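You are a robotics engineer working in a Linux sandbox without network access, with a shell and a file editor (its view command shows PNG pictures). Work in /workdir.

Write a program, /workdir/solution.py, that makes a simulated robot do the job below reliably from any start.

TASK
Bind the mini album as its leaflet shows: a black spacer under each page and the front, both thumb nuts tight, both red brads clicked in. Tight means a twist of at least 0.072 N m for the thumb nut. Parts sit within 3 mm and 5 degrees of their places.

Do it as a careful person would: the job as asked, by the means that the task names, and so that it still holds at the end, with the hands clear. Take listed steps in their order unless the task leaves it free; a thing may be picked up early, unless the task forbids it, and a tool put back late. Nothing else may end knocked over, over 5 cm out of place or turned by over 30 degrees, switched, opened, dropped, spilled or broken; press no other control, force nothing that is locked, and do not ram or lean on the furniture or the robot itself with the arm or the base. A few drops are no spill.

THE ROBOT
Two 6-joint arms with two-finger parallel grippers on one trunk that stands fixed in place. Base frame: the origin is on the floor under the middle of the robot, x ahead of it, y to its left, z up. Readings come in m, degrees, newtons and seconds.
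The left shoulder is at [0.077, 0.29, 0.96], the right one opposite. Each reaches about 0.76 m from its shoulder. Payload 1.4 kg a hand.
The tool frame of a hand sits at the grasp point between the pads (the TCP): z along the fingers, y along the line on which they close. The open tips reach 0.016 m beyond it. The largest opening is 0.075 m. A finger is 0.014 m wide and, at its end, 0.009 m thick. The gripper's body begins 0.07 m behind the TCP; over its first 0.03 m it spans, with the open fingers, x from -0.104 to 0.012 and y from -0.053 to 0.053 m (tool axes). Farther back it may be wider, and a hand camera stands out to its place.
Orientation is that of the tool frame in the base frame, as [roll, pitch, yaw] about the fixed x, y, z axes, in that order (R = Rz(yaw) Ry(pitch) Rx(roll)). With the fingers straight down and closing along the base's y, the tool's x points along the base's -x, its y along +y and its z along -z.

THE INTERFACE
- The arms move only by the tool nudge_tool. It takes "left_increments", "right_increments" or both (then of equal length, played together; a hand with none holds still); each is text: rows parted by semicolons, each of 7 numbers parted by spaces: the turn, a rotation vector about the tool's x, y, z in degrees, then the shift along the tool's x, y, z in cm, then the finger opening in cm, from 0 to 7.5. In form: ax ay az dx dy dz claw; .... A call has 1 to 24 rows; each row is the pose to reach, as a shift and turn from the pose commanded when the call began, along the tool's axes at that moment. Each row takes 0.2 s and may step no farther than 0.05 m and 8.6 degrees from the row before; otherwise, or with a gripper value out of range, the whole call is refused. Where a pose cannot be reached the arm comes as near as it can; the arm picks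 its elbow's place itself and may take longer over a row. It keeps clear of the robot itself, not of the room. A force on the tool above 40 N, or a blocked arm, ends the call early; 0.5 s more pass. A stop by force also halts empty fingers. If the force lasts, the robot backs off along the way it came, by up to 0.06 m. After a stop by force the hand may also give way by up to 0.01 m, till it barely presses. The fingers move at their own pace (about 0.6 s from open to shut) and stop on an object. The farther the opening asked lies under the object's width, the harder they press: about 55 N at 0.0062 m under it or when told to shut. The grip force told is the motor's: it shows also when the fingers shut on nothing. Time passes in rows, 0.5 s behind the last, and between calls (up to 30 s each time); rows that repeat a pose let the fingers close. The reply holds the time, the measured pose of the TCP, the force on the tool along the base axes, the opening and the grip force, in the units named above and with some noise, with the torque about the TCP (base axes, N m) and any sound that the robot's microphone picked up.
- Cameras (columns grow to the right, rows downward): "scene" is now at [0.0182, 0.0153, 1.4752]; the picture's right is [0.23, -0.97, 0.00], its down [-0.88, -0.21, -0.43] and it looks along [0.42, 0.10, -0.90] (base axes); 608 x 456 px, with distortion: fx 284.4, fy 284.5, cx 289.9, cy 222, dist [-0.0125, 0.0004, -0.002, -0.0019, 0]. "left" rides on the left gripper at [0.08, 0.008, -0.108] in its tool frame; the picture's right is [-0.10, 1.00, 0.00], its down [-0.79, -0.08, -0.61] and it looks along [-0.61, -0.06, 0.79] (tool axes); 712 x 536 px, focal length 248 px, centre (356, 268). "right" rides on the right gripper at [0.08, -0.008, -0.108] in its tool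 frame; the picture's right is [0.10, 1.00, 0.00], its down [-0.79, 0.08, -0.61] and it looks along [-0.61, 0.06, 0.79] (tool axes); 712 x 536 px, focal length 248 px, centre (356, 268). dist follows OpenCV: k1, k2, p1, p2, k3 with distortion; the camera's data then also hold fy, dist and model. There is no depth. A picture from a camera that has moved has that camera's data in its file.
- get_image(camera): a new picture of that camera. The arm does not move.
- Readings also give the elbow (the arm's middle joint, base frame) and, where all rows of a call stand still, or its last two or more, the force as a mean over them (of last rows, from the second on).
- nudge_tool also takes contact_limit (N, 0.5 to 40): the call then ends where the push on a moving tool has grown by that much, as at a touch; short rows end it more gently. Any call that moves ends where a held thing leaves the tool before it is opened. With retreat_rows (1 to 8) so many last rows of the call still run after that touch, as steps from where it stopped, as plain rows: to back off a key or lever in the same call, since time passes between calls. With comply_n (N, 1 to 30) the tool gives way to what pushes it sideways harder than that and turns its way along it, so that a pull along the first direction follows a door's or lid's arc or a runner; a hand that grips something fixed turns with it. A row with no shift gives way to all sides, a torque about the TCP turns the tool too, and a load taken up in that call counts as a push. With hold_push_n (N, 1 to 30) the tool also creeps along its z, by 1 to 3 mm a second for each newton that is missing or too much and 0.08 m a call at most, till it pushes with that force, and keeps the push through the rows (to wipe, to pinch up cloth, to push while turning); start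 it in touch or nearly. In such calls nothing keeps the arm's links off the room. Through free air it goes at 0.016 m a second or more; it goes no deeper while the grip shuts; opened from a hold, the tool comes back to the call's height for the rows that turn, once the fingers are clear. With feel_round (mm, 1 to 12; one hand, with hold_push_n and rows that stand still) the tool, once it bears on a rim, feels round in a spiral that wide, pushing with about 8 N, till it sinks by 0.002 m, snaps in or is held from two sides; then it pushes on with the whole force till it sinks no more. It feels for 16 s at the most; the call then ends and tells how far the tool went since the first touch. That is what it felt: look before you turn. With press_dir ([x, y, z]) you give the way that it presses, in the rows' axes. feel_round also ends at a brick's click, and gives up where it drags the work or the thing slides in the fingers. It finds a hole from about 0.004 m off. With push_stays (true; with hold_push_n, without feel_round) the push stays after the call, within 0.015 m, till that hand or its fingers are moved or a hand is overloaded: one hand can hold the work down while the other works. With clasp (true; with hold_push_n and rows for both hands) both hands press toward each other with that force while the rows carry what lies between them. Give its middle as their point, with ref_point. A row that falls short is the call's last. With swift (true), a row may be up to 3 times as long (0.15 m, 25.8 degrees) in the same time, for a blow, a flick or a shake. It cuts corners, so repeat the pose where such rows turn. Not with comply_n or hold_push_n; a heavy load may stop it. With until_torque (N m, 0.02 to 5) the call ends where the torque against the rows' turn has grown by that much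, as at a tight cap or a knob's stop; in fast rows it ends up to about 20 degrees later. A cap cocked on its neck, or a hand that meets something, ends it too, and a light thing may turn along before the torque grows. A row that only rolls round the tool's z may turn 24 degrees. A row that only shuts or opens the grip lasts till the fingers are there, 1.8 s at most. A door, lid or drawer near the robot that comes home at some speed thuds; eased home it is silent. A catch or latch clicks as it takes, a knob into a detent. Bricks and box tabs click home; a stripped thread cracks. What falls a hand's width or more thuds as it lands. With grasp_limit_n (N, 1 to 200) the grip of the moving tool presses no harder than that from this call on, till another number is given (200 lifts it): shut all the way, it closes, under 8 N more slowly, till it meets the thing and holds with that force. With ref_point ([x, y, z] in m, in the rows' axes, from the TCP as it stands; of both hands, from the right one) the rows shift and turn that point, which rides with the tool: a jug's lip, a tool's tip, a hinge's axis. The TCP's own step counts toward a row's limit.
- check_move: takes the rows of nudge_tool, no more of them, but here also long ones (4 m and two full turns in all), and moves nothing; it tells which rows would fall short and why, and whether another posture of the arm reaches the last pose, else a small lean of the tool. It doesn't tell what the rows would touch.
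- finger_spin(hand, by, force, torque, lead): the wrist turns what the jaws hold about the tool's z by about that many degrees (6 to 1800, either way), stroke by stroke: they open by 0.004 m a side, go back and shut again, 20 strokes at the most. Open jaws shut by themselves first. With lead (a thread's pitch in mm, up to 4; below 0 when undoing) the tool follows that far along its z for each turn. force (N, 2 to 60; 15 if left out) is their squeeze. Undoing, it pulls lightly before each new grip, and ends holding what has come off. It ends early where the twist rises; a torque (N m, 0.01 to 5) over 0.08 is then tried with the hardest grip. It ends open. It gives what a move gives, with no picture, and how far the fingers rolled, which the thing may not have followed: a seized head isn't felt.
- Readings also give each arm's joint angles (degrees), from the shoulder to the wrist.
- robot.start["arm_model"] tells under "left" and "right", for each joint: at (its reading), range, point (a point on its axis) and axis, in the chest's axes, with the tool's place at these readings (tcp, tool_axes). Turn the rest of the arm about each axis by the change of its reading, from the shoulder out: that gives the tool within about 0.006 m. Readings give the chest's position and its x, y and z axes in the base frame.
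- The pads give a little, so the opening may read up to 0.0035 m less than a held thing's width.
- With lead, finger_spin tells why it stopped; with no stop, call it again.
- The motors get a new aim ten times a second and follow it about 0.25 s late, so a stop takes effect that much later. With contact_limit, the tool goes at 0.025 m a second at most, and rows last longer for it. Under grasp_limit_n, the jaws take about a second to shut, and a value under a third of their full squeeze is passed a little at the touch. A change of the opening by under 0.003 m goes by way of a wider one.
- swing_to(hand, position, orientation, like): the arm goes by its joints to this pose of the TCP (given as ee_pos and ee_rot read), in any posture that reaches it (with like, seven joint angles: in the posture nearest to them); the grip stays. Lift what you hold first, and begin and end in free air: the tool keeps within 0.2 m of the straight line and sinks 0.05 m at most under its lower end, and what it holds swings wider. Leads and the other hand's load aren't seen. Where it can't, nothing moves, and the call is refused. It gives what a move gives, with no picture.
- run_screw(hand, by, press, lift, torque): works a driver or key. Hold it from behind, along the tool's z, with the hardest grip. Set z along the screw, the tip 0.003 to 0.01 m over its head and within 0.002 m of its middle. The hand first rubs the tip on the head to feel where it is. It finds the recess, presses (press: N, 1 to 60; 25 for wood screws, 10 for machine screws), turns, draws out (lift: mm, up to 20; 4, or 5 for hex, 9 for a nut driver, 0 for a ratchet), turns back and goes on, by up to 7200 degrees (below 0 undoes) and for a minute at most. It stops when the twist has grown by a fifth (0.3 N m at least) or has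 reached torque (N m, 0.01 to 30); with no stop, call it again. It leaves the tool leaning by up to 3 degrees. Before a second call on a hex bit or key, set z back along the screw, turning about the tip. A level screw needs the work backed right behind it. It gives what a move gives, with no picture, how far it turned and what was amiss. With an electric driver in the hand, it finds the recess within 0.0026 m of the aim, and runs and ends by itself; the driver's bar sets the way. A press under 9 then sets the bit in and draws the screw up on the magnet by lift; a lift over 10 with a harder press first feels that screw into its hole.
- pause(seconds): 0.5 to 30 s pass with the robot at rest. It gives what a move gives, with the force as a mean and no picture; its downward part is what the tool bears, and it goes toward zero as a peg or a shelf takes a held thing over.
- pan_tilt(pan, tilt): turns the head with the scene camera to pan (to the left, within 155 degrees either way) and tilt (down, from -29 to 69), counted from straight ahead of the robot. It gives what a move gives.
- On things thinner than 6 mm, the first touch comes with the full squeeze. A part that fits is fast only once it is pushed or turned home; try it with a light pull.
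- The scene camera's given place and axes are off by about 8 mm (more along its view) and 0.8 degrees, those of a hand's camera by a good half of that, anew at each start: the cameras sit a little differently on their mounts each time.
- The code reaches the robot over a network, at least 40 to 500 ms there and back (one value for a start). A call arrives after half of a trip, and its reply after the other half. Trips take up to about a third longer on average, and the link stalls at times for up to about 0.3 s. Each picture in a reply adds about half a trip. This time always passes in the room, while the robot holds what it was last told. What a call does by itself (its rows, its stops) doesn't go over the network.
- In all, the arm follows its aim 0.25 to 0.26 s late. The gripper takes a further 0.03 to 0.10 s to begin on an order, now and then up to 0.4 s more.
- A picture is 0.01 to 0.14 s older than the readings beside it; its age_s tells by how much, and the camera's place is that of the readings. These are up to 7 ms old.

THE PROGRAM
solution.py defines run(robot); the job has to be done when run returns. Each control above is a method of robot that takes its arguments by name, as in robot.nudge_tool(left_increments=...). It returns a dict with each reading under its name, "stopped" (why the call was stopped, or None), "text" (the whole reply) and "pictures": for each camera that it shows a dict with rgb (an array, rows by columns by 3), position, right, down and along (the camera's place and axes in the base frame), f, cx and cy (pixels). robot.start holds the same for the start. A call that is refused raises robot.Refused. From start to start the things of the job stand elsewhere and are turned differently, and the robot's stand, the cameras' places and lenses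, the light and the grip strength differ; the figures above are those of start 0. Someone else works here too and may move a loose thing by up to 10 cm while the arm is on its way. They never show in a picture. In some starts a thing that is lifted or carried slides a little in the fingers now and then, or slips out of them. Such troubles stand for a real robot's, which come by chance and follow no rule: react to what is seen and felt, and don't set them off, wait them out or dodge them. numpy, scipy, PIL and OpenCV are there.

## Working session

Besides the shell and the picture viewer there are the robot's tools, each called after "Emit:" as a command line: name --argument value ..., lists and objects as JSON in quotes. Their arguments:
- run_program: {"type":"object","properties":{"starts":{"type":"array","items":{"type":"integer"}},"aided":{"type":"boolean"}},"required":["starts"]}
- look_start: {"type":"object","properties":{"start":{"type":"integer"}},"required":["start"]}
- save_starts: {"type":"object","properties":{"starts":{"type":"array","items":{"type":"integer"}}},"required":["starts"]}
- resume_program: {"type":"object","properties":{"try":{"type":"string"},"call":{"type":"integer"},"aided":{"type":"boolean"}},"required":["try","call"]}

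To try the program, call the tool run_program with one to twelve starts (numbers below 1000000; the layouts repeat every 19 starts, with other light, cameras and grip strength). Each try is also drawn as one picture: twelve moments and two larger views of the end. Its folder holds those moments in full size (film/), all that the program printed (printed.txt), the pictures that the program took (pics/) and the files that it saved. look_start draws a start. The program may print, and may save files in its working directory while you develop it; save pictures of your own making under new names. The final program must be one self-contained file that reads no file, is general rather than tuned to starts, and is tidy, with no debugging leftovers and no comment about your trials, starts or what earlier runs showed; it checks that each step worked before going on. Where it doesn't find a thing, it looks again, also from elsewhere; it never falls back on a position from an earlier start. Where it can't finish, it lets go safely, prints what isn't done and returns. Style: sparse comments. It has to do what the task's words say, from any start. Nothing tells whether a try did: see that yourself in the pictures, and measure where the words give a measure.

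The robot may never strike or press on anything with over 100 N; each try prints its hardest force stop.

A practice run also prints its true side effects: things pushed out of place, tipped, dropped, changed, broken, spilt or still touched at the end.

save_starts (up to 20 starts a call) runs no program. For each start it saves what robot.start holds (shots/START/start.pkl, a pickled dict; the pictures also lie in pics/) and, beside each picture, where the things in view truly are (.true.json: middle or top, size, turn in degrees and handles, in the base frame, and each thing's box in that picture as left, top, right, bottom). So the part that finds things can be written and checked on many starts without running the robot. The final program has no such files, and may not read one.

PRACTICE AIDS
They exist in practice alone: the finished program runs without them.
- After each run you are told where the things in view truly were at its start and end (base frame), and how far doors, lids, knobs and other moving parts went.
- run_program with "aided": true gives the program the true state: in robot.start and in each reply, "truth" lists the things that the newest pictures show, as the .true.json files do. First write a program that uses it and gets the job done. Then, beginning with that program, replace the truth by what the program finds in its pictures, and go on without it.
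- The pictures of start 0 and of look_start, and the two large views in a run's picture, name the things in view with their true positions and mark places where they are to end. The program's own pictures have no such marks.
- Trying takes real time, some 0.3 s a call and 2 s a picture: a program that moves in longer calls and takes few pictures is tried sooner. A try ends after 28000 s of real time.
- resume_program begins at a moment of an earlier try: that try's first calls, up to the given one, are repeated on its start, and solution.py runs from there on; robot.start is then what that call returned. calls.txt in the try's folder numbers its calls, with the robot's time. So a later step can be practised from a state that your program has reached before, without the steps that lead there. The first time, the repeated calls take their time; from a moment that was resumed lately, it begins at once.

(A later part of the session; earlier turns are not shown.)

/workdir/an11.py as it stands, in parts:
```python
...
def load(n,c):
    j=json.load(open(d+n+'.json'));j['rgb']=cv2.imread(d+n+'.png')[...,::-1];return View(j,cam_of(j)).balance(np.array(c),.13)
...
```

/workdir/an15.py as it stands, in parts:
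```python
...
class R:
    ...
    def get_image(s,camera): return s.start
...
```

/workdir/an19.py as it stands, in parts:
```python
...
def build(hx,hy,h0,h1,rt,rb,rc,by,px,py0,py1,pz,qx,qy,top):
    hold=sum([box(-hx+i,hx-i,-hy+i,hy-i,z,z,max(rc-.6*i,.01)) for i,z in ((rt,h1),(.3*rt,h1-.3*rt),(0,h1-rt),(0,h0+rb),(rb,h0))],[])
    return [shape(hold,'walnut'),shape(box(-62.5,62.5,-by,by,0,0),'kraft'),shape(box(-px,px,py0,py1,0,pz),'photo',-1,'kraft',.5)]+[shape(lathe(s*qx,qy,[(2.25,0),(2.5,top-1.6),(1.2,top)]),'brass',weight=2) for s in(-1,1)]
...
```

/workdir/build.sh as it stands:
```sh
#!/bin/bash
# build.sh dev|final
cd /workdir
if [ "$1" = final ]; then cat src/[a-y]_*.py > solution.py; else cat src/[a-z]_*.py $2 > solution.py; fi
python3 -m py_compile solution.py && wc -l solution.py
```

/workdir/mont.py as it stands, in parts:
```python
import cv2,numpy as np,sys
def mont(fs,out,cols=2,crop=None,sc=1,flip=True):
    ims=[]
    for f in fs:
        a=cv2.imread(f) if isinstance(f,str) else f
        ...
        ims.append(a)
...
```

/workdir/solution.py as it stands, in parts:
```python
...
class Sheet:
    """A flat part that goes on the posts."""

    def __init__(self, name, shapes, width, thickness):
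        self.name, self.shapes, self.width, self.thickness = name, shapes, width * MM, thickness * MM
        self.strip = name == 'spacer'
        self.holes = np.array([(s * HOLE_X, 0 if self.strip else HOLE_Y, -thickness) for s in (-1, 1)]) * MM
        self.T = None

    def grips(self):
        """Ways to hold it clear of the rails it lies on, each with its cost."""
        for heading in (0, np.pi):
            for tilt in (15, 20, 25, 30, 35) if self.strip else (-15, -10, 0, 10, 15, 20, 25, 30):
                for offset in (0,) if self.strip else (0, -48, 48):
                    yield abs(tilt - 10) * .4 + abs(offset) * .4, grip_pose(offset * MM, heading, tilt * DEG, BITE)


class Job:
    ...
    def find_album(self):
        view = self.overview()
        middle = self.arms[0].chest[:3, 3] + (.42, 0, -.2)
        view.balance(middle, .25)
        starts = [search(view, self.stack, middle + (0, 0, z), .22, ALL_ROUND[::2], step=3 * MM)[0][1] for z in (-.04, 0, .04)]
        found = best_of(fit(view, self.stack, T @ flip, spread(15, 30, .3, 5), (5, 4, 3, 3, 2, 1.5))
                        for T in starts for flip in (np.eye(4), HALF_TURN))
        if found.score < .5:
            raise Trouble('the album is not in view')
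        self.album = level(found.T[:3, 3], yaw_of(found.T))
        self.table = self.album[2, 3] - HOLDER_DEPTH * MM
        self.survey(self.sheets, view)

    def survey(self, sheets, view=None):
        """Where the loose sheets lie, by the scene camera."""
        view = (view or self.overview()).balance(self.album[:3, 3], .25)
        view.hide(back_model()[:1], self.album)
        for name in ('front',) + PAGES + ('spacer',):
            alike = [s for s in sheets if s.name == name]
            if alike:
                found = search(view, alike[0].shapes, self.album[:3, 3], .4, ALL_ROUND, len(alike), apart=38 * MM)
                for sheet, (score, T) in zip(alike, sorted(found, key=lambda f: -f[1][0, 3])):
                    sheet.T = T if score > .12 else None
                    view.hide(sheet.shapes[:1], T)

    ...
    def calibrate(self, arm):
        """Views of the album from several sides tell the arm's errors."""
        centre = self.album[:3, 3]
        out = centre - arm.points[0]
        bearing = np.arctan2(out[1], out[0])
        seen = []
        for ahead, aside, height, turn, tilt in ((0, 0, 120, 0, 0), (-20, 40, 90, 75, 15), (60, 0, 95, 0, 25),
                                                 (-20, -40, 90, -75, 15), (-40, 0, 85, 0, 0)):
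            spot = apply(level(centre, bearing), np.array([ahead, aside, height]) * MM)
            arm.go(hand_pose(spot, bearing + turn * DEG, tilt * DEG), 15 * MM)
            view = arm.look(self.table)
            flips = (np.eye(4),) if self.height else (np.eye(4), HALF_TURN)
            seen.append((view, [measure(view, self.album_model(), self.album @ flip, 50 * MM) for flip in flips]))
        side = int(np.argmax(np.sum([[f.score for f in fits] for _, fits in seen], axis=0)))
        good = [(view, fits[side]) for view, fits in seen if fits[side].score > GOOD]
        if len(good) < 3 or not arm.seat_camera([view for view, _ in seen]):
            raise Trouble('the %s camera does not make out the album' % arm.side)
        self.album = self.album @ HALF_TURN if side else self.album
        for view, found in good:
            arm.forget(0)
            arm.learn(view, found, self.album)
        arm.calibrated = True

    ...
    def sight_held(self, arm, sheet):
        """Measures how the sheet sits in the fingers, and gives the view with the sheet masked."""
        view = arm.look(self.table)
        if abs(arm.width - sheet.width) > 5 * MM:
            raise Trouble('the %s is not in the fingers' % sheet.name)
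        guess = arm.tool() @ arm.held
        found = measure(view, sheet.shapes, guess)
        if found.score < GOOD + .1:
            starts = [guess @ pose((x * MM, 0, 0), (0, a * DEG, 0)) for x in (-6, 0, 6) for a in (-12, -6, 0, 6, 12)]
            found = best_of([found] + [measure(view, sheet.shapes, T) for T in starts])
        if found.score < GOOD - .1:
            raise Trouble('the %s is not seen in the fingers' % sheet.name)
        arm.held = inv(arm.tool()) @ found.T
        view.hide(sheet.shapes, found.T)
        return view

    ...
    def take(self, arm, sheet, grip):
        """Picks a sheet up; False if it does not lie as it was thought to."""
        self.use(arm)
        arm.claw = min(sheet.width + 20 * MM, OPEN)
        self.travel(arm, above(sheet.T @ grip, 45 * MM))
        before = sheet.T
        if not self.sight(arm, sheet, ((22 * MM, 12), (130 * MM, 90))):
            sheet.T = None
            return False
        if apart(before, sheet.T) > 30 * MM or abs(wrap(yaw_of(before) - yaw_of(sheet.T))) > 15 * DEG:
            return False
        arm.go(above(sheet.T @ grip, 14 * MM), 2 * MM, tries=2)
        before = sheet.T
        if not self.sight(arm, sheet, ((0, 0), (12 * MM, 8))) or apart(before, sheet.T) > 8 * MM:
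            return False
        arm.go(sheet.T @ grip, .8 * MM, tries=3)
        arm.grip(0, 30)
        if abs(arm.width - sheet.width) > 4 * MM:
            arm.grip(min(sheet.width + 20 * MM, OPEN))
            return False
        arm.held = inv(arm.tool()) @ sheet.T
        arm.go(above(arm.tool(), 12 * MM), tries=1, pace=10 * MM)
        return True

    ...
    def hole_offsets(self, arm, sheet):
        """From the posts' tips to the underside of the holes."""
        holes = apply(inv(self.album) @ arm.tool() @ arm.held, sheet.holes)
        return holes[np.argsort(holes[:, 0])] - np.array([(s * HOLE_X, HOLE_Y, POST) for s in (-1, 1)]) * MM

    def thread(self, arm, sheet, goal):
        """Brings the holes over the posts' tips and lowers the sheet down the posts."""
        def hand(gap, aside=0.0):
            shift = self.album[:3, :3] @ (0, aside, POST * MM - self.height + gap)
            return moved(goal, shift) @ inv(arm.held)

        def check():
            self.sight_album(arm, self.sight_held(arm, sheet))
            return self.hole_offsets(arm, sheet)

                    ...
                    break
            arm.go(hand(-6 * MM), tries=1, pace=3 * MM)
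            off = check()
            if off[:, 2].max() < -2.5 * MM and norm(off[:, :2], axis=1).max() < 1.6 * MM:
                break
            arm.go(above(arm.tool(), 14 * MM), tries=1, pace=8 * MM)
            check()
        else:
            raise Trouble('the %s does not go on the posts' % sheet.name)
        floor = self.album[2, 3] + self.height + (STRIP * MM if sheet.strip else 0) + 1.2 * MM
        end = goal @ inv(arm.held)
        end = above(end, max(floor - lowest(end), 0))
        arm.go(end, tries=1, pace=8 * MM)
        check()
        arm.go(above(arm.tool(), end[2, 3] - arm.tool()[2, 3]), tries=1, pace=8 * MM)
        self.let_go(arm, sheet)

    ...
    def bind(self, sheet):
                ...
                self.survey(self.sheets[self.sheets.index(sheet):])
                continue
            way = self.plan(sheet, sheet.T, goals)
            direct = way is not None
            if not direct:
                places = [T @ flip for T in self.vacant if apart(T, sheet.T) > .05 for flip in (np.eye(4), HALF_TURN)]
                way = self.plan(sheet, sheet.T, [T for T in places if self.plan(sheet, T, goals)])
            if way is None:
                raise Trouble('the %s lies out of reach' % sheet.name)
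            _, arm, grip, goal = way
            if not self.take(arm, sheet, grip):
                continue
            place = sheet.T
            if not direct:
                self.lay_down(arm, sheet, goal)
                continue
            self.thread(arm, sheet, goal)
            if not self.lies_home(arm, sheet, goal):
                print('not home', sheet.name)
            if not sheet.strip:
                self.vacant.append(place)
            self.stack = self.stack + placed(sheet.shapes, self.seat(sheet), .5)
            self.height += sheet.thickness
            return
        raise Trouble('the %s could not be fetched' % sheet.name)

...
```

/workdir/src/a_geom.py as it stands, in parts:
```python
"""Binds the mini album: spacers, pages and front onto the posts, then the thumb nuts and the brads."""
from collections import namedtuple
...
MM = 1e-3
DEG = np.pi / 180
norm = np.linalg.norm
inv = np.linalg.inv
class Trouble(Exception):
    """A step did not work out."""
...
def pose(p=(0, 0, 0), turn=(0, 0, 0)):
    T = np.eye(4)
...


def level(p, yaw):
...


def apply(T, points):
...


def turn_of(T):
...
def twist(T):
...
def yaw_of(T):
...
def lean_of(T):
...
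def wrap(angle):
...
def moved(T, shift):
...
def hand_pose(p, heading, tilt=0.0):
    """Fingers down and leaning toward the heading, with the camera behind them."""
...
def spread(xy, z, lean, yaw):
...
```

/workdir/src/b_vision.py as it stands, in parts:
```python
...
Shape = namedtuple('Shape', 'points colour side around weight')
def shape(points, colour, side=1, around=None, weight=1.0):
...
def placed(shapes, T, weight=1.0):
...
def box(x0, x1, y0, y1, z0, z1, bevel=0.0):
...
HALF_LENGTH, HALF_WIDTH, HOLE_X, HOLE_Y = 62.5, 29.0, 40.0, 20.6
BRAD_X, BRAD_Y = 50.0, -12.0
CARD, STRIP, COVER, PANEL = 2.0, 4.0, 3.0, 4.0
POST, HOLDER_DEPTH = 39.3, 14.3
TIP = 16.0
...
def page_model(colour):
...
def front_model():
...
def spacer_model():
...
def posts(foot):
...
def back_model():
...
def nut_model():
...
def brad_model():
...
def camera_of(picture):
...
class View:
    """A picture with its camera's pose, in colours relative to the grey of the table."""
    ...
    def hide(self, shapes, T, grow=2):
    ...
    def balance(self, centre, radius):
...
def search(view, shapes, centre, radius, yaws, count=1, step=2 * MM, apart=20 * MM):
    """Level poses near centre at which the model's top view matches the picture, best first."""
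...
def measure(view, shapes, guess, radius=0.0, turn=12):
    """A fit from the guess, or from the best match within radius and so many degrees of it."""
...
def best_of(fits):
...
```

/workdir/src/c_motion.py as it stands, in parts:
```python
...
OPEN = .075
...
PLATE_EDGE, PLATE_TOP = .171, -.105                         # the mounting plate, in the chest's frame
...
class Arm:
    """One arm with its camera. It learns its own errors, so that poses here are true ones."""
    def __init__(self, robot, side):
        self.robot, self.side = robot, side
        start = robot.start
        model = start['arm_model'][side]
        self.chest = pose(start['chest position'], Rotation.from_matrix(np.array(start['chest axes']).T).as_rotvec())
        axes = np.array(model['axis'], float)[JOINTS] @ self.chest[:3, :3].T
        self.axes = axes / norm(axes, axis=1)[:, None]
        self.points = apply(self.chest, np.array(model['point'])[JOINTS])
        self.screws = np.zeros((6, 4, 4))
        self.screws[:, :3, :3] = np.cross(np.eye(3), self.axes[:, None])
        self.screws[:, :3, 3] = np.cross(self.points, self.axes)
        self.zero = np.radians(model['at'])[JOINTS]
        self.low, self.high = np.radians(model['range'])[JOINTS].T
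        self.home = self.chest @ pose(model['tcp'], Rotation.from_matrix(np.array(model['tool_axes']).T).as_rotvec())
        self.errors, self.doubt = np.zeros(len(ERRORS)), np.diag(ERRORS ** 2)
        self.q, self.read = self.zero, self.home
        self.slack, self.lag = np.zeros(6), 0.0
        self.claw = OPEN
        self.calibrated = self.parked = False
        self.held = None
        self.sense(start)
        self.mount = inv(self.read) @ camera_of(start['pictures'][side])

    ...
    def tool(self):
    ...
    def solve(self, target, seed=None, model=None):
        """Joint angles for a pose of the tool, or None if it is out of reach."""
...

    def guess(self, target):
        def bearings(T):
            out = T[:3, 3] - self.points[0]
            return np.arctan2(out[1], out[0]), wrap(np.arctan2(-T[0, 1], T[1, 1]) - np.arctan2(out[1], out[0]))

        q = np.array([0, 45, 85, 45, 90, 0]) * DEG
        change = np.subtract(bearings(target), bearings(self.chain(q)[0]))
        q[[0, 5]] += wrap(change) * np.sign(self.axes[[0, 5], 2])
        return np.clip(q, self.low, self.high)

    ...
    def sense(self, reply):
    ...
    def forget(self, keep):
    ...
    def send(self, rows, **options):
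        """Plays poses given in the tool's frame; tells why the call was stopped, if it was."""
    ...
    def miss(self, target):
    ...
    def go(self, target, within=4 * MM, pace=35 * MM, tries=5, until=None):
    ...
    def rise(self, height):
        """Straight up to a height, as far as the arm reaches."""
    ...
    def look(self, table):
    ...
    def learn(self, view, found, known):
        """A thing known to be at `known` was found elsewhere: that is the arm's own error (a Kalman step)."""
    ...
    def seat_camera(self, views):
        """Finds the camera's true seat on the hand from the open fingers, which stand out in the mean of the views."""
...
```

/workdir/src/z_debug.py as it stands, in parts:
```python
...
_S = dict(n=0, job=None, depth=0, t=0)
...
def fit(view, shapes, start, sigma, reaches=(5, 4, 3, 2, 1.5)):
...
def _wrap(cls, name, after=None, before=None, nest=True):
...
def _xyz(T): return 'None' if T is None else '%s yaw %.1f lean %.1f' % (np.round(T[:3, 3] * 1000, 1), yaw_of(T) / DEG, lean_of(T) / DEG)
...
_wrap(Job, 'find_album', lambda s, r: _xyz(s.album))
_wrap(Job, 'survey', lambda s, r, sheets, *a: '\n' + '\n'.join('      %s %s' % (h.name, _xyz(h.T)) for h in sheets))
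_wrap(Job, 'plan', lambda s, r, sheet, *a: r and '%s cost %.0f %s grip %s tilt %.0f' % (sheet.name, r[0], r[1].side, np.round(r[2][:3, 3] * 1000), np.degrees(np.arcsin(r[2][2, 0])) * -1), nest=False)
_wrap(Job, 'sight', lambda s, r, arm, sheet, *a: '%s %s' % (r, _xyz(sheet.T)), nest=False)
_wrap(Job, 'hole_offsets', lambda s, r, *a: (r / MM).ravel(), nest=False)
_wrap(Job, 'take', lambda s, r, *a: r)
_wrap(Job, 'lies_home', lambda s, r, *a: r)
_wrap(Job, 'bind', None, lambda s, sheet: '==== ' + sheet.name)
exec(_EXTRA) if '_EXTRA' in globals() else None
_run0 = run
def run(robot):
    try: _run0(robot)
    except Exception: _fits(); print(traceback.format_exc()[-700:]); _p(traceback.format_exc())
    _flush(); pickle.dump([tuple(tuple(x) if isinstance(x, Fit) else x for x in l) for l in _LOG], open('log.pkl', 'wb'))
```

View /workdir/v/a.png

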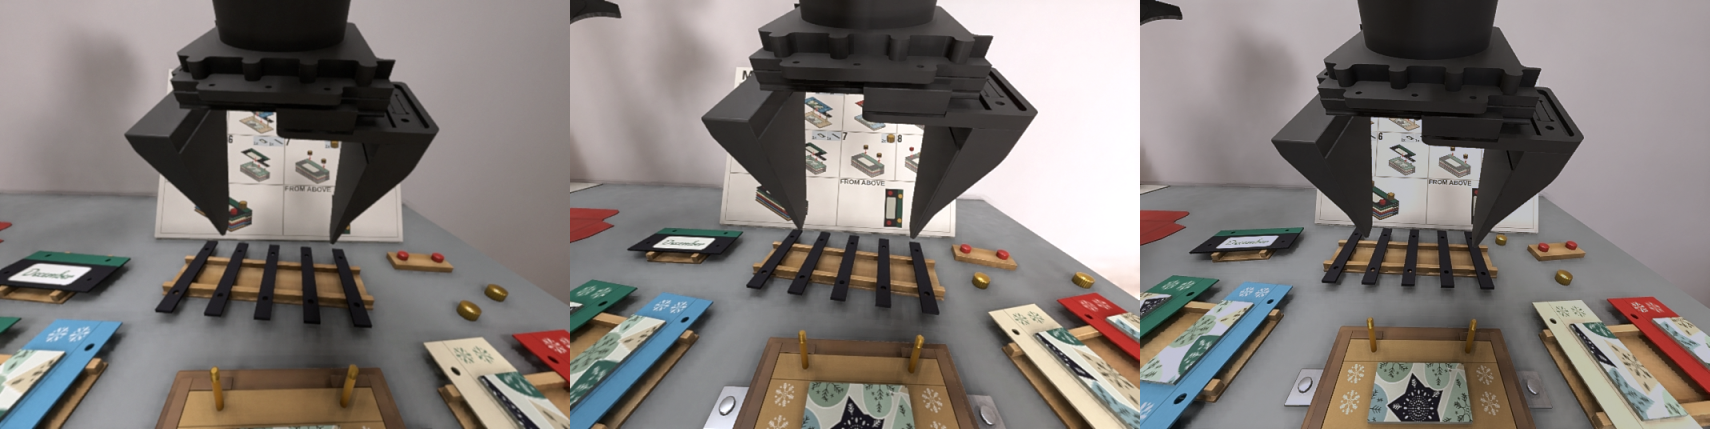

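```bash
cd /workdir && cp -r src src_v1 && cat > src/d_task.py <<'E'


# ---------------------------------------------------------------- the job

PAGES = ('blue', 'red', 'cream', 'green')       # the leaflet's order, from the back up
HALF_TURN = level((0, 0, 0), np.pi)
ALL_ROUND = np.arange(0, 360, 6) * DEG
BITE = 5.5 * MM                                 # how far the fingertips reach below a sheet's top face
GOOD = .72                                      # share of an outline that has to be found
BLOCK, PIN = 10 * MM, 6 * MM                    # height of the brads' block, length of their pins


def above(T, height):
    return moved(T, (0, 0, height))


def apart(A, B):
    return norm((A - B)[:2, 3])


def lowest(hand):
    return apply(hand, np.array(box(-6, 6, 0, 0, TIP, TIP)) * MM)[:, 2].min()


def grip_pose(ahead, heading, tilt, height):
    """The hand in a thing's frame, its fingertips so far ahead of the middle and reaching down to a height."""
    hand = hand_pose((0, 0, 0), heading, tilt)
    tips = apply(hand, (0, 0, TIP * MM))
    return moved(hand, (ahead * np.cos(heading) - tips[0], ahead * np.sin(heading) - tips[1], height - lowest(hand)))


class Part:
    def __init__(self, name, shapes, width):
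        self.name, self.shapes, self.width = name, shapes, width * MM
        self.opening = min(self.width + 18 * MM, OPEN)
        self.T = None
        self.barred = []


class Sheet(Part):
    """A flat part that goes on the posts."""

    def __init__(self, name, shapes, width, thickness):
        super().__init__(name, shapes, width)
        self.thickness = thickness * MM
        self.strip = name == 'spacer'
        self.holes = np.array([(s * HOLE_X, 0 if self.strip else HOLE_Y, -thickness) for s in (-1, 1)]) * MM

    def grips(self, _):
        """Ways to hold it clear of the rails it lies on, each with its cost."""
        for heading in (0, np.pi):
            for tilt in (15, 20, 25, 30, 35) if self.strip else (-15, -10, 0, 10, 15, 20, 25, 30):
                for offset in (0,) if self.strip else (0, -48, 48):
                    yield abs(tilt - 10) * .4 + abs(offset) * .4, grip_pose(offset * MM, heading, tilt * DEG, -BITE)


class Knob(Part):
    """A nut or a brad; its frame is in the middle of the face that it stands on."""

    def __init__(self, name, shapes, width, place, foot, clear):
        super().__init__(name, shapes, width)
        self.place, self.foot, self.clear = np.array(place) * MM, foot, clear
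        self.doubt = None

    def put(self, T, across, up):
        self.T, self.doubt = level(T[:3, 3], 0), np.diag([across, across, up]) ** 2

    def grips(self, bearing):
        for tilt in (0, 15, 20, 25, 30, 35, 40, 44, 47, 50, 52):
            for aside in (0, -20, 20):
                ahead = 3 * MM if tilt else 0
                yield tilt * .5 + abs(aside) * .1, grip_pose(ahead, bearing + aside * DEG, tilt * DEG, self.clear)


class Job:
    def __init__(self, robot):
        self.robot = robot
        self.arms = [Arm(robot, 'right'), Arm(robot, 'left')]
        self.album = self.table = None
        self.stack, self.height = back_model(), 0.0
        self.vacant = []
        self.todo = []
        for name in PAGES + ('front',):
            sheet = (front_model(), 2 * HALF_WIDTH, COVER) if name == 'front' else (page_model(name), 2 * HALF_WIDTH, CARD)
            self.todo += [Sheet('spacer', spacer_model(), 16, STRIP), Sheet(name, *sheet)]
        self.todo += [Knob('nut', nut_model(), 18, (s * HOLE_X, HOLE_Y), 0, 3 * MM) for s in (-1, 1)]
        self.todo += [Knob('brad', brad_model(), 14.4, (s * BRAD_X, BRAD_Y), BLOCK, 1.5 * MM) for s in (-1, 1)]
        self.fitted = []

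    # ------------------------------------------------------------ getting about

    def travel(self, arm, target):
        safe = self.album[2, 3] + (68 + 12 * (self.height > 28 * MM)) * MM
        if apart(arm.tool(), target) > 30 * MM or norm(turn_of(inv(arm.tool()) @ target)) > 15 * DEG:
            arm.rise(safe)
            high = above(target, max(safe - target[2, 3], 0))
            arm.go(target if arm.solve(high) is None else high, 12 * MM)
        arm.go(target)

    def park(self, arm):
        if not arm.parked:
            if self.album is not None:
                arm.rise(self.album[2, 3] + 110 * MM)
            arm.go(arm.chest @ hand_pose((.25, .37 if arm.side == 'left' else -.37, .04), 0), 20 * MM)
            arm.parked = True

    def use(self, arm):
        for other in self.arms:
            if other is not arm:
                self.park(other)
        arm.parked = False

    def plan(self, part, start, goals):
        """The cheapest way to carry a part from start to one of the goals: cost, arm, grip and goal."""
        def ease(T):
            return min(arm.ease(above(T @ grip, h), part.opening) for h in (0, 55 * MM))

        best = None
        options = [(cost + 6 * arm.parked, arm, grip) for arm in self.arms for cost, grip in part.grips(arm.bearing(start))]
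        for cost, arm, grip in sorted(options, key=lambda option: option[0]):
            if best and cost + 4 > best[0]:
                break
            first = ease(start)
            if first < 3 or any(arm is other and np.allclose(start @ grip, T, atol=.03) for other, T in part.barred):
                continue
            for goal in goals:
                room = min(first, ease(goal))
                if room > 3 and (best is None or cost + 200 / room < best[0]):
                    best = cost + 200 / room, arm, grip, goal
        return best

    # ------------------------------------------------------------ looking

    def overview(self):
        for arm in self.arms:
            self.park(arm)
        picture = self.robot.get_image(camera='scene')['pictures']['scene']
        view = View(picture, camera_of(picture))
        view.hide([shape(box(0, PLATE_EDGE / MM, -400, 400, PLATE_TOP / MM, PLATE_TOP / MM), 'black')], self.arms[0].chest, 3)
        for arm in self.arms:
            view.hide([shape(box(-110, 110, -70, 70, -250, 20), 'black')], arm.tool())
        return view

    def find_album(self):
        view = self.overview()
        middle = self.arms[0].chest[:3, 3] + (.42, 0, -.2)
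        view.balance(middle, .25)
        starts = [search(view, self.stack, middle + (0, 0, z), .22, ALL_ROUND[::2], step=3 * MM)[0][1] for z in (-.04, 0, .04)]
        found = best_of(fit(view, self.stack, T @ flip, spread(15, 30, .3, 5), (5, 4, 3, 3, 2, 1.5))
                        for T in starts for flip in (np.eye(4), HALF_TURN))
        if found.score < .5:
            raise Trouble('the album is not in view')
        self.album = level(found.T[:3, 3], yaw_of(found.T))
        self.table = self.album[2, 3] - HOLDER_DEPTH * MM
        self.survey(view)

    def survey(self, view=None):
        """Where the loose sheets lie, by the scene camera."""
        view = (view or self.overview()).balance(self.album[:3, 3], .25)
        view.hide(back_model()[:1], self.album)
        view.hide(self.stack[1:], self.album)
        for name in ('front',) + PAGES + ('spacer',):
            alike = [part for part in self.todo if part.name == name]
            if alike:
                found = search(view, alike[0].shapes, self.album[:3, 3], .4, ALL_ROUND, len(alike), apart=38 * MM)
                for sheet, (score, T) in zip(alike, sorted(found, key=lambda f: -f[1][0, 3])):
                    sheet.T = T if score > .12 else None
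                    view.hide(sheet.shapes[:1], T)

    def album_model(self):
        return self.stack + [s for s in posts(self.height / MM) if not any(
            norm(s.points.mean(0)[:2] - knob.place) < MM for knob in self.fitted)] + sum(
            (placed(knob.shapes, self.seat(knob)) for knob in self.fitted), [])

    def calibrate(self, arm):
        """Views of the album from several sides tell the arm's errors."""
        self.use(arm)
        bearing = arm.bearing(self.album)
        seen = []
        for ahead, aside, height, turn, tilt in ((0, 0, 120, 0, 0), (-20, 40, 90, 75, 15), (60, 0, 95, 0, 25),
                                                 (-20, -40, 90, -75, 15), (-40, 0, 85, 0, 0)):
            spot = apply(level(self.album[:3, 3], bearing), np.array([ahead, aside, height]) * MM)
            arm.go(hand_pose(spot, bearing + turn * DEG, tilt * DEG), 15 * MM)
            view = arm.look(self.table)
            flips = (np.eye(4),) if any(a.calibrated for a in self.arms) else (np.eye(4), HALF_TURN)
            seen.append((view, [measure(view, self.album_model(), self.album @ flip, 50 * MM) for flip in flips]))
        side = int(np.argmax(np.sum([[f.score for f in fits] for _, fits in seen], axis=0)))
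        good = [(view, fits[side]) for view, fits in seen if fits[side].score > GOOD]
        if len(good) < 3 or not arm.seat_camera([view for view, _ in seen]):
            raise Trouble('the %s camera does not make out the album' % arm.side)
        self.album = self.album @ HALF_TURN if side else self.album
        for view, found in good:
            arm.forget(0)
            arm.learn(view, found, self.album)
        arm.calibrated = True

    def sight_album(self, arm, view):
        found = measure(view, self.album_model(), self.album)
        if found.score < GOOD:
            found = best_of([found, measure(view, self.album_model(), self.album, 15 * MM, 4)])
        if found.score > GOOD - .1:
            arm.learn(view, found, self.album)
        return found.score > GOOD - .1

    def sight(self, arm, sheet, radii):
        view = arm.look(self.table)
        if self.height:
            view.hide(self.album_model(), self.album)
        for radius, turn in radii:
            flips = (np.eye(4),) if sheet.strip or not radius else (np.eye(4), HALF_TURN)
            found = best_of(measure(view, sheet.shapes, sheet.T @ flip, radius, turn) for flip in flips)
            if found.score > GOOD and found.seen > 80:
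                sheet.T = found.T
                return True
        return False

    def sight_held(self, arm, part):
        """Measures how the part sits in the fingers, and gives the view with the part masked."""
        view = arm.look(self.table)
        if abs(arm.width - part.width) > 5 * MM:
            raise Trouble('the %s is not in the fingers' % part.name)
        guess = arm.tool() @ arm.held
        if isinstance(part, Knob):
            found = fit(view, part.shapes, guess, spread(.25, 2, .5, .1), (7, 5, 4, 3, 2, 1.5))
        else:
            found = measure(view, part.shapes, guess)
            if found.score < GOOD + .1:
                starts = [guess @ pose((x * MM, 0, 0), (0, a * DEG, 0)) for x in (-6, 0, 6) for a in (-12, -6, 0, 6, 12)]
                found = best_of([found] + [measure(view, part.shapes, T) for T in starts])
            if found.score < GOOD - .1:
                raise Trouble('the %s is not seen in the fingers' % part.name)
            arm.held = inv(arm.tool()) @ found.T
        view.hide(part.shapes, found.T)
        return view

    def check(self, arm, part):
        return self.sight_album(arm, self.sight_held(arm, part))

    # ------------------------------------------------------------ the sheets

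    def seat(self, part):
        if isinstance(part, Knob):
            return pose((*part.place, self.height))
        return pose((0, HOLE_Y * MM - part.holes[0, 1], self.height + part.thickness))

    def take(self, arm, sheet, grip):
        """Picks a sheet up; False if it does not lie as it was thought to."""
        self.use(arm)
        arm.claw = sheet.opening
        self.travel(arm, above(sheet.T @ grip, 45 * MM))
        before = sheet.T
        if not self.sight(arm, sheet, ((22 * MM, 12), (130 * MM, 90))):
            sheet.T = None
            return False
        if apart(before, sheet.T) > 30 * MM or abs(wrap(yaw_of(before) - yaw_of(sheet.T))) > 15 * DEG:
            return False
        arm.go(above(sheet.T @ grip, 14 * MM), 2 * MM, tries=2)
        before = sheet.T
        if not self.sight(arm, sheet, ((0, 0), (12 * MM, 8))) or apart(before, sheet.T) > 8 * MM:
            return False
        arm.go(sheet.T @ grip, 1.2 * MM, tries=4)
        return self.lift(arm, sheet)

    def lift(self, arm, part):
        arm.grip(0, 30)
        if abs(arm.width - part.width) > 4 * MM:
            arm.grip(part.opening)
            return False
        arm.held = inv(arm.tool()) @ part.T
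        arm.held[1, 3] = 0
        arm.go(above(arm.tool(), 12 * MM), tries=1, pace=8 * MM)
        return True

    def let_go(self, arm, part):
        arm.grip(part.width + 8 * MM)
        arm.held = None
        arm.go(above(arm.tool(), 25 * MM), tries=1, pace=12 * MM)

    def lay_down(self, arm, sheet, goal):
        arm.go(above(goal @ inv(arm.held), 12 * MM), 2 * MM, pace=20 * MM)
        self.sight_held(arm, sheet)
        arm.go(goal @ inv(arm.held), 1.2 * MM, tries=4)
        self.let_go(arm, sheet)
        sheet.T = goal

    def hole_offsets(self, arm, sheet):
        """From the posts' tips to the underside of the holes."""
        holes = apply(inv(self.album) @ arm.tool() @ arm.held, sheet.holes)
        return holes[np.argsort(holes[:, 0])] - np.array([(s * HOLE_X, HOLE_Y, POST) for s in (-1, 1)]) * MM

    def thread(self, arm, sheet, goal):
        """Brings the holes over the posts' tips and lowers the sheet down the posts."""
        def hand(gap, aside=0.0):
            shift = self.album[:3, :3] @ (0, aside, POST * MM - self.height + gap)
            return moved(goal, shift) @ inv(arm.held)

        def poised(within=.6 * MM):
            off = self.hole_offsets(arm, sheet)
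            return norm(off[:, :2], axis=1).max() < within and 0 < off[:, 2].min() and off[:, 2].max() < 4 * MM

        self.travel(arm, hand(14 * MM, -10 * MM))
        self.check(arm, sheet)
        for _ in range(6):
            for _ in range(3):
                arm.go(hand(2.2 * MM), tries=7, until=poised)
                self.check(arm, sheet)
                if poised(.9 * MM):
                    break
            arm.go(hand(-5 * MM), tries=1, pace=3 * MM)
            self.check(arm, sheet)
            off = self.hole_offsets(arm, sheet)
            if off[:, 2].max() < -2 * MM and norm(off[:, :2], axis=1).max() < 1.6 * MM:
                break
            arm.go(above(arm.tool(), 12 * MM), tries=1, pace=8 * MM)
            self.check(arm, sheet)
        else:
            raise Trouble('the %s does not go on the posts' % sheet.name)
        floor = self.album[2, 3] + self.height + (STRIP * MM if sheet.strip else 0) + 1.2 * MM
        end = goal @ inv(arm.held)
        end = above(end, max(floor - lowest(end), 0))
        arm.go(end, tries=1, pace=8 * MM)
        if arm.tool()[2, 3] > end[2, 3] + 1.5 * MM:
            arm.go(above(arm.tool(), end[2, 3] - arm.tool()[2, 3]), tries=1, pace=8 * MM)
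        self.let_go(arm, sheet)

    def lies_home(self, arm, sheet, goal):
        view = arm.look(self.table)
        found = fit(view, sheet.shapes, goal, spread(1, 5, 3, .5), (8, 6, 4, 3, 2, 1.5))
        relative = inv(view.camera) @ found.T
        view.hide(sheet.shapes, found.T)
        self.sight_album(arm, view)
        off = twist(inv(goal) @ view.camera @ relative)
        return found.score > GOOD - .1 and norm(off[:3]) < 2.5 * MM and norm(off[3:]) < 4 * DEG

    def bind(self, sheet):
        seat = self.album @ self.seat(sheet)
        goals = [seat, seat @ HALF_TURN] if sheet.strip else [seat]
        if sheet.T is None:
            self.survey()
            return False
        way = self.plan(sheet, sheet.T, goals)
        direct = way is not None
        if not direct or way[0] > 50:
            stops = [T @ flip for T in self.vacant if .05 < apart(T, sheet.T) < .15 for flip in (np.eye(4), HALF_TURN)]
            stops += [sheet.T @ pose((x * MM, 0, 0)) for x in (-22, 22)]
            onward = [self.plan(sheet, T, goals) for T in stops]
            detour = self.plan(sheet, sheet.T, [T for T, then in zip(stops, onward) if then and then[0] < 50])
            if detour:
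                way, direct = detour, False
        if way is None:
            raise Trouble('the %s lies out of reach' % sheet.name)
        _, arm, grip, goal = way
        try:
            if not self.take(arm, sheet, grip):
                return False
        except Trouble:
            sheet.barred.append((arm, sheet.T @ grip))
            raise
        place = sheet.T
        if not direct:
            self.lay_down(arm, sheet, goal)
            return False
        self.thread(arm, sheet, goal)
        if not self.lies_home(arm, sheet, goal):
            print('not home', sheet.name)
        if not sheet.strip:
            self.vacant.append(place)
        self.stack = self.stack + placed(sheet.shapes, self.seat(sheet), .5)
        self.height += sheet.thickness
        return True

    # ------------------------------------------------------------ the whole

    def recover(self, part):
        for arm in self.arms:
            if arm.held is not None and abs(arm.width - part.width) < 5 * MM:
                self.travel(arm, above(part.T @ inv(arm.held), 30 * MM))
                self.lay_down(arm, part, part.T)
            elif arm.held is not None:
                arm.held = part.T = None
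            if not arm.parked:
                arm.rise(self.album[2, 3] + 80 * MM)

    def work(self):
        if self.album is None:
            self.find_album()
            for arm in reversed(self.arms):
                self.calibrate(arm)
        steps = dict(nut=self.screw_on, brad=self.click_in)
        while self.todo:
            part = self.todo[0]
            for _ in range(6):
                try:
                    if steps.get(part.name, self.bind)(part):
                        break
                except Trouble as trouble:
                    print(trouble)
                    self.recover(part)
            else:
                raise Trouble('the %s is not fitted' % part.name)
            self.todo.pop(0)
        for arm in self.arms:
            self.park(arm)
E
cat > src/e_knobs.py <<'E'

    # ------------------------------------------------------------ nuts and brads

    def scout(self, knob):
        """Looks over the table for a loose nut or brad."""
        arm = self.arms[0]
        self.use(arm)
        arm.claw = OPEN
        bearing = arm.bearing(self.album)
        middle = self.table + knob.foot + 6 * MM
        for ahead, aside, turn in ((60, -40, -15), (40, 20, 30), (0, -80, -50), (-60, 0, 0)):
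            spot = apply(level(self.album[:3, 3], bearing), np.array([ahead, aside, 110]) * MM)
            self.travel(arm, hand_pose(spot, bearing + turn * DEG, 10 * DEG))
            view = arm.look(self.table)
            view.hide(self.album_model(), self.album, 4)
            found = search(view, knob.shapes, np.r_[spot[:2], middle], .33, [0], 4)
            fits = [fit(view, knob.shapes, above(T, -6 * MM), spread(6, 2, .5, .1), (6, 4, 3, 2, 1.5))
                    for score, T in found if score > .25]
            fits = [f for f in fits if f.score > .45]
            if fits:
                knob.put(min(fits, key=lambda f: norm(f.T[:2, 3] - arm.points[0, :2])).T, 10 * MM, 3 * MM)
                return

    def sight_knob(self, arm, knob, radius=0.0):
        """Refines a knob's place by one more view; a view tells its direction well and its distance poorly."""
        view = arm.look(self.table)
        if apart(knob.T, self.album) < 60 * MM:
            hidden = view.hidden.copy()
            view.hide(knob.shapes, knob.T, 5)
            self.sight_album(arm, view)
            view.hidden = hidden
        else:
            view.hide(self.album_model(), self.album)
        guess = knob.T
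        if radius:
            guess = above(search(view, knob.shapes, knob.T[:3, 3] + (0, 0, 6 * MM), radius, [0])[0][1], -6 * MM)
        found = fit(view, knob.shapes, guess, spread(5, 5, .3, .1), (10, 8, 6, 4, 3, 2, 1.5))
        if found.score < .45:
            return False
        ray = found.T[:3, 3] + (0, 0, 6 * MM) - view.camera[:3, 3]
        noise = np.outer(ray, ray) * .025 ** 2 + np.eye(3) * (.3 * MM) ** 2
        doubt = knob.doubt + np.eye(3) * (.4 * MM) ** 2
        gain = doubt @ inv(doubt + noise)
        knob.T, knob.doubt = moved(knob.T, gain @ (found.T - knob.T)[:3, 3]), doubt - gain @ doubt
        return True

    def take_knob(self, arm, knob, grip):
        self.use(arm)
        arm.claw = knob.opening
        for height, radius in ((45, 25), (18, 0), (7, 0)):
            self.travel(arm, above(knob.T @ grip, height * MM))
            if not self.sight_knob(arm, knob, radius * MM):
                knob.T = None
                return False
        arm.go(knob.T @ grip, .8 * MM, tries=5)
        self.sight_knob(arm, knob)
        if arm.miss(knob.T @ grip) > 1.2 * MM:
            arm.go(knob.T @ grip, .8 * MM, tries=5)
        return self.lift(arm, knob)

    def fetch(self, knob, place):
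        """Picks a knob up so that it can be set on a place; gives the arm and the knob's pose there."""
        if knob.T is None:
            self.scout(knob)
            return None
        goals = [level(place[:3, 3], turn * DEG) for turn in (0, 30, -30)]
        way = self.plan(knob, knob.T, goals)
        if way is None:
            raise Trouble('the %s lies out of reach' % knob.name)
        _, arm, grip, goal = way
        return (arm, goal) if self.take_knob(arm, knob, grip) else None

    def poise(self, arm, knob, goal):
        def near(within=.5 * MM):
            off = (arm.tool() @ arm.held - goal)[:3, 3]
            return norm(off[:2]) < within and abs(off[2]) < 1.5 * MM

        self.travel(arm, above(goal, 10 * MM) @ inv(arm.held))
        self.check(arm, knob)
        for _ in range(3):
            arm.go(goal @ inv(arm.held), tries=7, until=near)
            self.check(arm, knob)
            if near(.8 * MM):
                break

    def screw_on(self, nut):
        seat = self.album @ self.seat(nut)
        label = self.album @ pose((0, -8 * MM, self.height))
        got = self.fetch(nut, label)
        if not got:
            return False
        arm, goal = got
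        if lean_of(arm.held) < np.pi - 4 * DEG:
            self.travel(arm, above(goal, 12 * MM) @ inv(arm.held))
            self.check(arm, nut)
            arm.go(above(goal, 3 * MM) @ inv(arm.held), 1.5 * MM)
            self.check(arm, nut)
            arm.go(above(goal, -MM) @ inv(arm.held), tries=1, pace=2 * MM)
            nut.put(level(np.r_[(arm.tool() @ arm.held)[:2, 3], label[2, 3]], 0), 1.5 * MM, .3 * MM)
            self.let_go(arm, nut)
            return False
        goal = level(seat[:3, 3], yaw_of(goal))
        tip = POST * MM - self.height
        self.poise(arm, nut, above(goal, tip + 2 * MM))
        arm.go(above(goal, tip - 4 * MM) @ inv(arm.held), tries=1, pace=2 * MM)
        self.check(arm, nut)
        for _ in range(5):
            arm.sense(self.robot.finger_spin(hand=arm.side, by=720, force=15, torque=.11, lead=.8))
            print(arm.reply['text'][:400], twist(inv(seat) @ arm.tool() @ arm.held)[:3] / MM)
            arm.look(self.table)
            if 'no stop' not in arm.reply['text'] and 'ris' in arm.reply['text']:
                break
        arm.claw = nut.opening
        self.let_go(arm, nut)
        arm.look(self.table)
        self.fitted.append(nut)
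        return True

    def click_in(self, brad):
        seat = self.album @ self.seat(brad)
        got = self.fetch(brad, seat)
        if not got:
            return False
        arm, goal = got
        self.poise(arm, brad, above(goal, PIN + 2 * MM))
        arm.go(above(goal, -2 * MM) @ inv(arm.held), tries=1, pace=2 * MM)
        self.check(arm, brad)
        arm.send([np.eye(4)] * 8, hold_push_n=15, feel_round=3, press_dir=list(-arm.tool()[2, :3]))
        print(arm.reply['text'][:400], twist(inv(seat) @ arm.tool() @ arm.held)[:3] / MM)
        self.check(arm, brad)
        self.let_go(arm, brad)
        arm.look(self.table)
        self.fitted.append(brad)
        return True


def run(robot):
    Job(robot).work()
E
python3 - <<'E'
p='src/c_motion.py';s=open(p).read()
s=s.replace("""    def guess(self, target):""","""    def bearing(self, T):
        return np.arctan2(*(T[1::-1, 3] - self.points[0, 1::-1]))

    def guess(self, target):""")
s=s.replace("""            out = T[:3, 3] - self.points[0]
            return np.arctan2(out[1], out[0]), wrap(np.arctan2(-T[0, 1], T[1, 1]) - np.arctan2(out[1], out[0]))
""","""            return self.bearing(T), wrap(np.arctan2(-T[0, 1], T[1, 1]) - self.bearing(T))
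""")
open(p,'w').write(s)
p='src/z_debug.py';s=open(p).read()
s=s.replace("""_wrap(Job, 'survey', lambda s, r, sheets, *a: '\\n' + '\\n'.join('      %s %s' % (h.name, _xyz(h.T)) for h in sheets))""","""_wrap(Job, 'survey', lambda s, r, *a: '\\n' + '\\n'.join('      %s %s' % (h.name, _xyz(h.T)) for h in s.todo if isinstance(h, Sheet)))
_wrap(Job, 'sight_knob', lambda s, r, arm, k, *a: '%s %s sd %s' % (r, _xyz(k.T), np.sqrt(np.diag(k.doubt)) * 1000), nest=False)
_wrap(Job, 'scout', lambda s, r, k: _xyz(k.T))
_wrap(Job, 'recover', lambda s, r, k: _xyz(k.T), lambda s, k: k.name)""")
s=s.replace("_wrap(Job, 'hole_offsets', lambda s, r, *a: (r / MM).ravel(), nest=False)","""_wrap(Job, 'check', lambda s, r, arm, part: (s.hole_offsets(arm, part) / MM).ravel() if isinstance(part, Sheet) else twist(inv(s.album @ s.seat(part)) @ arm.tool() @ arm.held) / _U, nest=False)""")
s=s.replace("_wrap(Job, 'bind', None, lambda s, sheet: '==== ' + sheet.name)","""def _dump(s, part):
    keep = s.robot; s.robot = None
    for a in s.arms: a.robot = None; a.reply = {k: v for k, v in a.reply.items() if k != 'pictures'}
    open('state%d.pkl' % _S['calls'], 'wb').write(pickle.dumps(_plain(s)))
    s.robot = keep
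    for a in s.arms: a.robot = keep
    return '==== %s call %d' % (part.name, _S['calls'])
def _plain(o):
    if isinstance(o, Shape): return ('@Shape', tuple(o))
    if isinstance(o, Part): return ('@' + type(o).__name__, {k: _plain(v) if k != 'barred' else [] for k, v in vars(o).items()})
    if isinstance(o, (Job, Arm)): return ('@' + type(o).__name__, {k: _plain(v) for k, v in vars(o).items()})
    if isinstance(o, list): return [_plain(v) for v in o]
    return o
def _unplain(o):
    if isinstance(o, tuple) and len(o) == 2 and isinstance(o[0], str) and o[0][0] == '@':
        if o[0] == '@Shape': return Shape(*o[1])
        r = object.__new__(globals()[o[0][1:]]); r.__dict__.update({k: _unplain(v) for k, v in o[1].items()}); return r
    if isinstance(o, list): return [_unplain(v) for v in o]
    return o
for _n in ('bind', 'screw_on', 'click_in'): _wrap(Job, _n, None, _dump)
class _Proxy:
    def __init__(s, r): s.r = r; s.start = r.start; s.Refused = r.Refused
    def __getattr__(s, n):
        def f(**k):
            _S['calls'] += 1
            return getattr(s.r, n)(**k)
        return f
_S['calls'] = 0
_STATE = None""")
s=s.replace("""    try: _run0(robot)
""","""    robot = _Proxy(robot)
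    try:
        if _STATE is None: _run0(robot)
        else:
            import base64, zlib
            job = _unplain(pickle.loads(zlib.decompress(base64.b64decode(_STATE[1])))); job.robot = robot; _S['calls'] = _STATE[0]
            for a in job.arms: a.robot = robot
            if '_patch' in globals(): _patch(job)
            job.work()
""")
open(p,'w').write(s)
E
cat > res.sh <<'E'
#!/bin/bash
# res.sh runs/DIR CALL [extra.py]
cd /workdir
python3 - <<P
import base64,zlib
open('xs.py','w').write('\n_STATE=(%d,%r)\n'%($2,base64.b64encode(zlib.compress(open('$1/state$2.pkl','rb').read())))+(open('$3').read() if '$3' else ''))
P
./build.sh dev xs.py
E
chmod +x res.sh; ./build.sh dev; cat an15.py; head -5 runs/006_start0/calls.txt | cut -c1-150
```

```text
1310 solution.py
from lib import *
import time,sys
class R:
    def __init__(s,n): s.start=pickle.load(open(f'shots/{n}/start.pkl','rb'))
    def get_image(s,camera): return s.start
for n in range(0,19):
    r=R(n);j=Job(r)
    for a in j.arms:a.parked=True
    tr=json.load(open(f'shots/{n}/pics/000_scene.true.json'));tr=tr if isinstance(tr,list) else tr['things']
    j.album=level((.377,-.026,.7595),-45*DEG);out=[];t=time.time()
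    P=sorted([x for x in tr if x['name']=='album page'],key=lambda x:x['centre'][0])
    S=[x for x in tr if x['name']=='spacer strip'];F=[x for x in tr if x['name']=='album front']
    for sh,x in [(j.sheets[0],S[0]),(j.sheets[0],S[-1])]+[(j.sheets[1],p) for p in P]+[(j.sheets[-1],f) for f in F]:
        seat=j.album@j.seat(sh);w=j.plan(sh,level(np.r_[x['centre'][:2],.761],x['yaw']*DEG),[seat,seat@HALF_TURN] if sh.strip else [seat])
        out.append('None' if w is None else '%s%d/%d(%d)'%(w[1].side[0],round(-np.degrees(np.arcsin(w[2][2,0]))),w[2][0,3]*1000,w[0]))
    if len(P)==4:
        w=j.plan(j.sheets[1],level(np.r_[P[0]['centre'][:2],.761],P[0]['yaw']*DEG),[level(np.r_[P[1]['centre'][:2],.761],P[1]['yaw']*DEG)]);out.append('via '+('None' if w is None else '%s%d/%d(%d)'%(w[1].side[0],round(-np.degrees(np.arcsin(w[2][2,0]))),w[2][0,3]*1000,w[0])))
    print(n,out,round(time.time()-t,1),flush=True)
1 2.6 s nudge_tool
2 5.2 s nudge_tool
3 5.3 s get_image
4 35.9 s nudge_tool
5 36.0 s get_image
```

```bash
cd /workdir && cat > an15.py <<'E'
from lib import *
import time,sys
from multiprocessing import Pool
class R:
    def __init__(s,n): s.start=pickle.load(open(f'shots/{n}/start.pkl','rb'))
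    def get_image(s,camera): return s.start
def fm(w): return 'None' if w is None else '%s%d/%d(%d)'%(w[1].side[0],round(-np.degrees(np.arcsin(w[2][2,0]))),w[2][0,3]*1000,w[0])
def one(n):
    r=R(n);j=Job(r)
    for a in j.arms:a.parked=True
    tr={}
    for f in glob.glob(f'shots/{n}/pics/*.true.json'):
        for t in json.load(open(f))['things']: tr[(t['name'],tuple(t['centre']))]=t
    tr=list(tr.values())
    j.album=level((.377,-.026,.7595),-45*DEG);out=[];t=time.time()
    P=sorted([x for x in tr if x['name']=='album page'],key=lambda x:x['centre'][0])
    S=[x for x in tr if x['name']=='spacer strip'];F=[x for x in tr if x['name']=='album front']
    L=lambda x,z=.761:level(np.r_[x['centre'][:2],z],x['yaw']*DEG)
    for sh,x in [(j.todo[0],S[0]),(j.todo[0],S[-1])]+[(j.todo[1],p) for p in P]+[(j.todo[9],f) for f in F]:
        seat=j.album@j.seat(sh);goals=[seat,seat@HALF_TURN] if sh.strip else [seat];T=L(x);w=j.plan(sh,T,goals)
        o=fm(w)
        if w is None or w[0]>50:
            stops=[L(P[1]),L(P[1])@HALF_TURN] if x is P[0] else []
            stops+=[T@pose((d*MM,0,0)) for d in(-22,22)]
            on=[j.plan(sh,U,goals) for U in stops];ok=[U for U,a in zip(stops,on) if a and a[0]<50];d=j.plan(sh,T,ok)
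            k=[i for i,U in enumerate(stops) if d and U is d[3]]
            o+='>'+fm(d)+(str(k)+fm(on[k[0]]) if d else '')
        out.append(o)
    j.height=.031
    for x in tr:
        if x['name'] in('thumb nut','berry brad'):
            k=j.todo[10 if x['name'][0]=='t' else 12];T=level(np.r_[x['centre'][:2],.745+k.foot],0)
            w=j.plan(k,T,[level((j.album@j.seat(k))[:3,3],a*DEG) for a in(0,30,-30)]);out.append(k.name[0]+':'+re.sub(r'/-?\d+','',fm(w)))
    return '%d %s %.0f'%(n,' '.join(out),time.time()-t)
import re
with Pool(4) as p: print('\n'.join(p.map(one,range(19))))
E
nproc; OMP_NUM_THREADS=1 python3 an15.py
```

```text
2
0 l15/-4(12) r20/-5(18) None>l-10/-50(38)[0]r10/-45(33) r10/-45(33) r10/-2(12) r20/-5(17) l10/-2(11) n:r25(25) b:r40(31) n:r40(32) b:r40(32) 36
1 l15/-4(12) r25/-6(19) None>l-10/-2(19)[0]r0/0(22) r0/0(22) r10/-2(12) r20/-5(16) l10/-2(11) n:r30(27) b:r35(29) n:r25(23) b:r40(32) 33
2 l15/-4(12) r20/-5(19) None>l-10/-50(38)[0]l10/-2(13) l10/-2(13) r10/-2(12) r20/-5(16) l10/-2(11) n:r35(28) b:r44(33) n:r35(29) b:r44(34) 29
3 l15/-4(12) r25/-6(19) None>l-10/-50(38)[0]l15/-4(17) l15/-4(17) r10/-2(11) r15/-4(14) l10/-2(11) n:r25(23) b:r40(32) n:r35(29) b:r44(34) 31
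4 l15/-4(12) r25/-6(20) None>l-10/-50(39)[0]l10/-2(12) l10/-2(12) r10/-2(12) r15/-4(15) l10/-2(11) n:r25(24) b:l40(31) n:r44(32) b:r40(32) 29
5 l15/-4(12) r30/-7(22) None>l-10/-50(39)[0]l10/-2(11) l10/-2(11) r10/-2(13) r20/-5(16) l10/-2(11) n:r15(19) b:r50(37) n:r40(32) b:r52(39) 32
6 l15/-4(12) r25/-6(19) None>l-10/-50(39)[0]l20/-5(20) l20/-5(20) r10/-2(12) r15/-4(14) l10/-2(11) n:r30(26) b:r30(26) n:l40(31) b:r40(30) 32
7 l15/-4(12) r30/-7(22) None>l-10/-2(19)[0]r10/-45(32) r10/-45(32) r10/-2(12) r15/-4(15) l10/-2(11) n:r15(18) b:r44(35) n:r25(24) b:r52(40) 35
8 l15/-4(12) r25/-6(19) None>l-10/-50(38)[0]l15/-4(18) l15/-4(18) r10/-2(12) r15/-4(14) l10/-2(11) n:r30(25) b:r44(33) n:r35(29) b:r47(35) 36
9 l15/-4(12) r25/-6(19) None>l-10/-50(38)[0]l15/-4(19) l15/-4(19) r10/-2(11) r15/-4(14) l10/-2(11) n:r30(25) b:r40(31) n:l40(30) b:r44(34) 32
10 l15/-4(12) r25/-6(20) None>l-10/-50(39)[0]l15/-4(14) l15/-4(14) r10/-2(12) r20/-5(16) l10/-2(11) n:r25(23) b:r35(29) n:r40(30) b:r44(33) 31
11 l15/-4(12) r25/-6(19) None>l-10/-2(20)[0]r-10/45(46) r-10/45(46) r10/-2(14) r20/-5(16) l10/-2(11) n:r35(28) b:r52(41) n:l40(30) b:None 43
12 l15/-4(12) r30/-7(22) None>l-10/-50(38)[0]l15/-4(16) l15/-4(16) r10/-2(13) r20/-5(19) l10/-2(11) n:r30(25) b:r40(30) n:r40(31) b:r40(31) 32
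13 l15/-4(12) r30/-7(22) None>l-10/-2(20)[0]r10/2(13) r10/2(13) r10/-2(11) r15/-4(14) l10/-2(11) n:r25(24) b:r40(31) n:r40(30) b:r44(34) 28
14 l15/-4(12) r25/-6(19) None>l-15/-4(22)[0]l15/-4(20) l15/-4(20) r10/-2(13) r15/-4(14) l10/-2(11) n:r15(18) b:r50(37) n:r30(26) b:r52(39) 33
15 l15/-4(12) r30/-7(22) None>l-10/-50(39)[0]l15/-4(17) l15/-4(17) r10/-2(14) r20/-5(16) l10/-2(11) n:r35(28) b:r40(31) n:r35(28) b:r47(35) 33
16 l15/-4(12) r25/-6(19) None>l-10/-50(38)[0]l15/-4(15) l15/-4(15) r10/-2(12) r20/-5(17) l10/-2(11) n:r15(18) b:r44(33) n:r25(24) b:r44(33) 18
17 l15/-4(12) r20/-5(16) None>l-10/-50(39)[0]l20/-5(17) l20/-5(17) r10/-2(13) r20/-5(16) l10/-2(11) n:r35(28) b:r44(33) n:r40(31) b:r47(36) 12
18 l15/-4(12) r25/-6(19) None>l-10/-50(39)[0]l10/-2(13) l10/-2(13) r15/-4(14) r20/-5(17) l10/-2(11) n:r30(25) b:r50(37) n:r35(28) b:None 20
```

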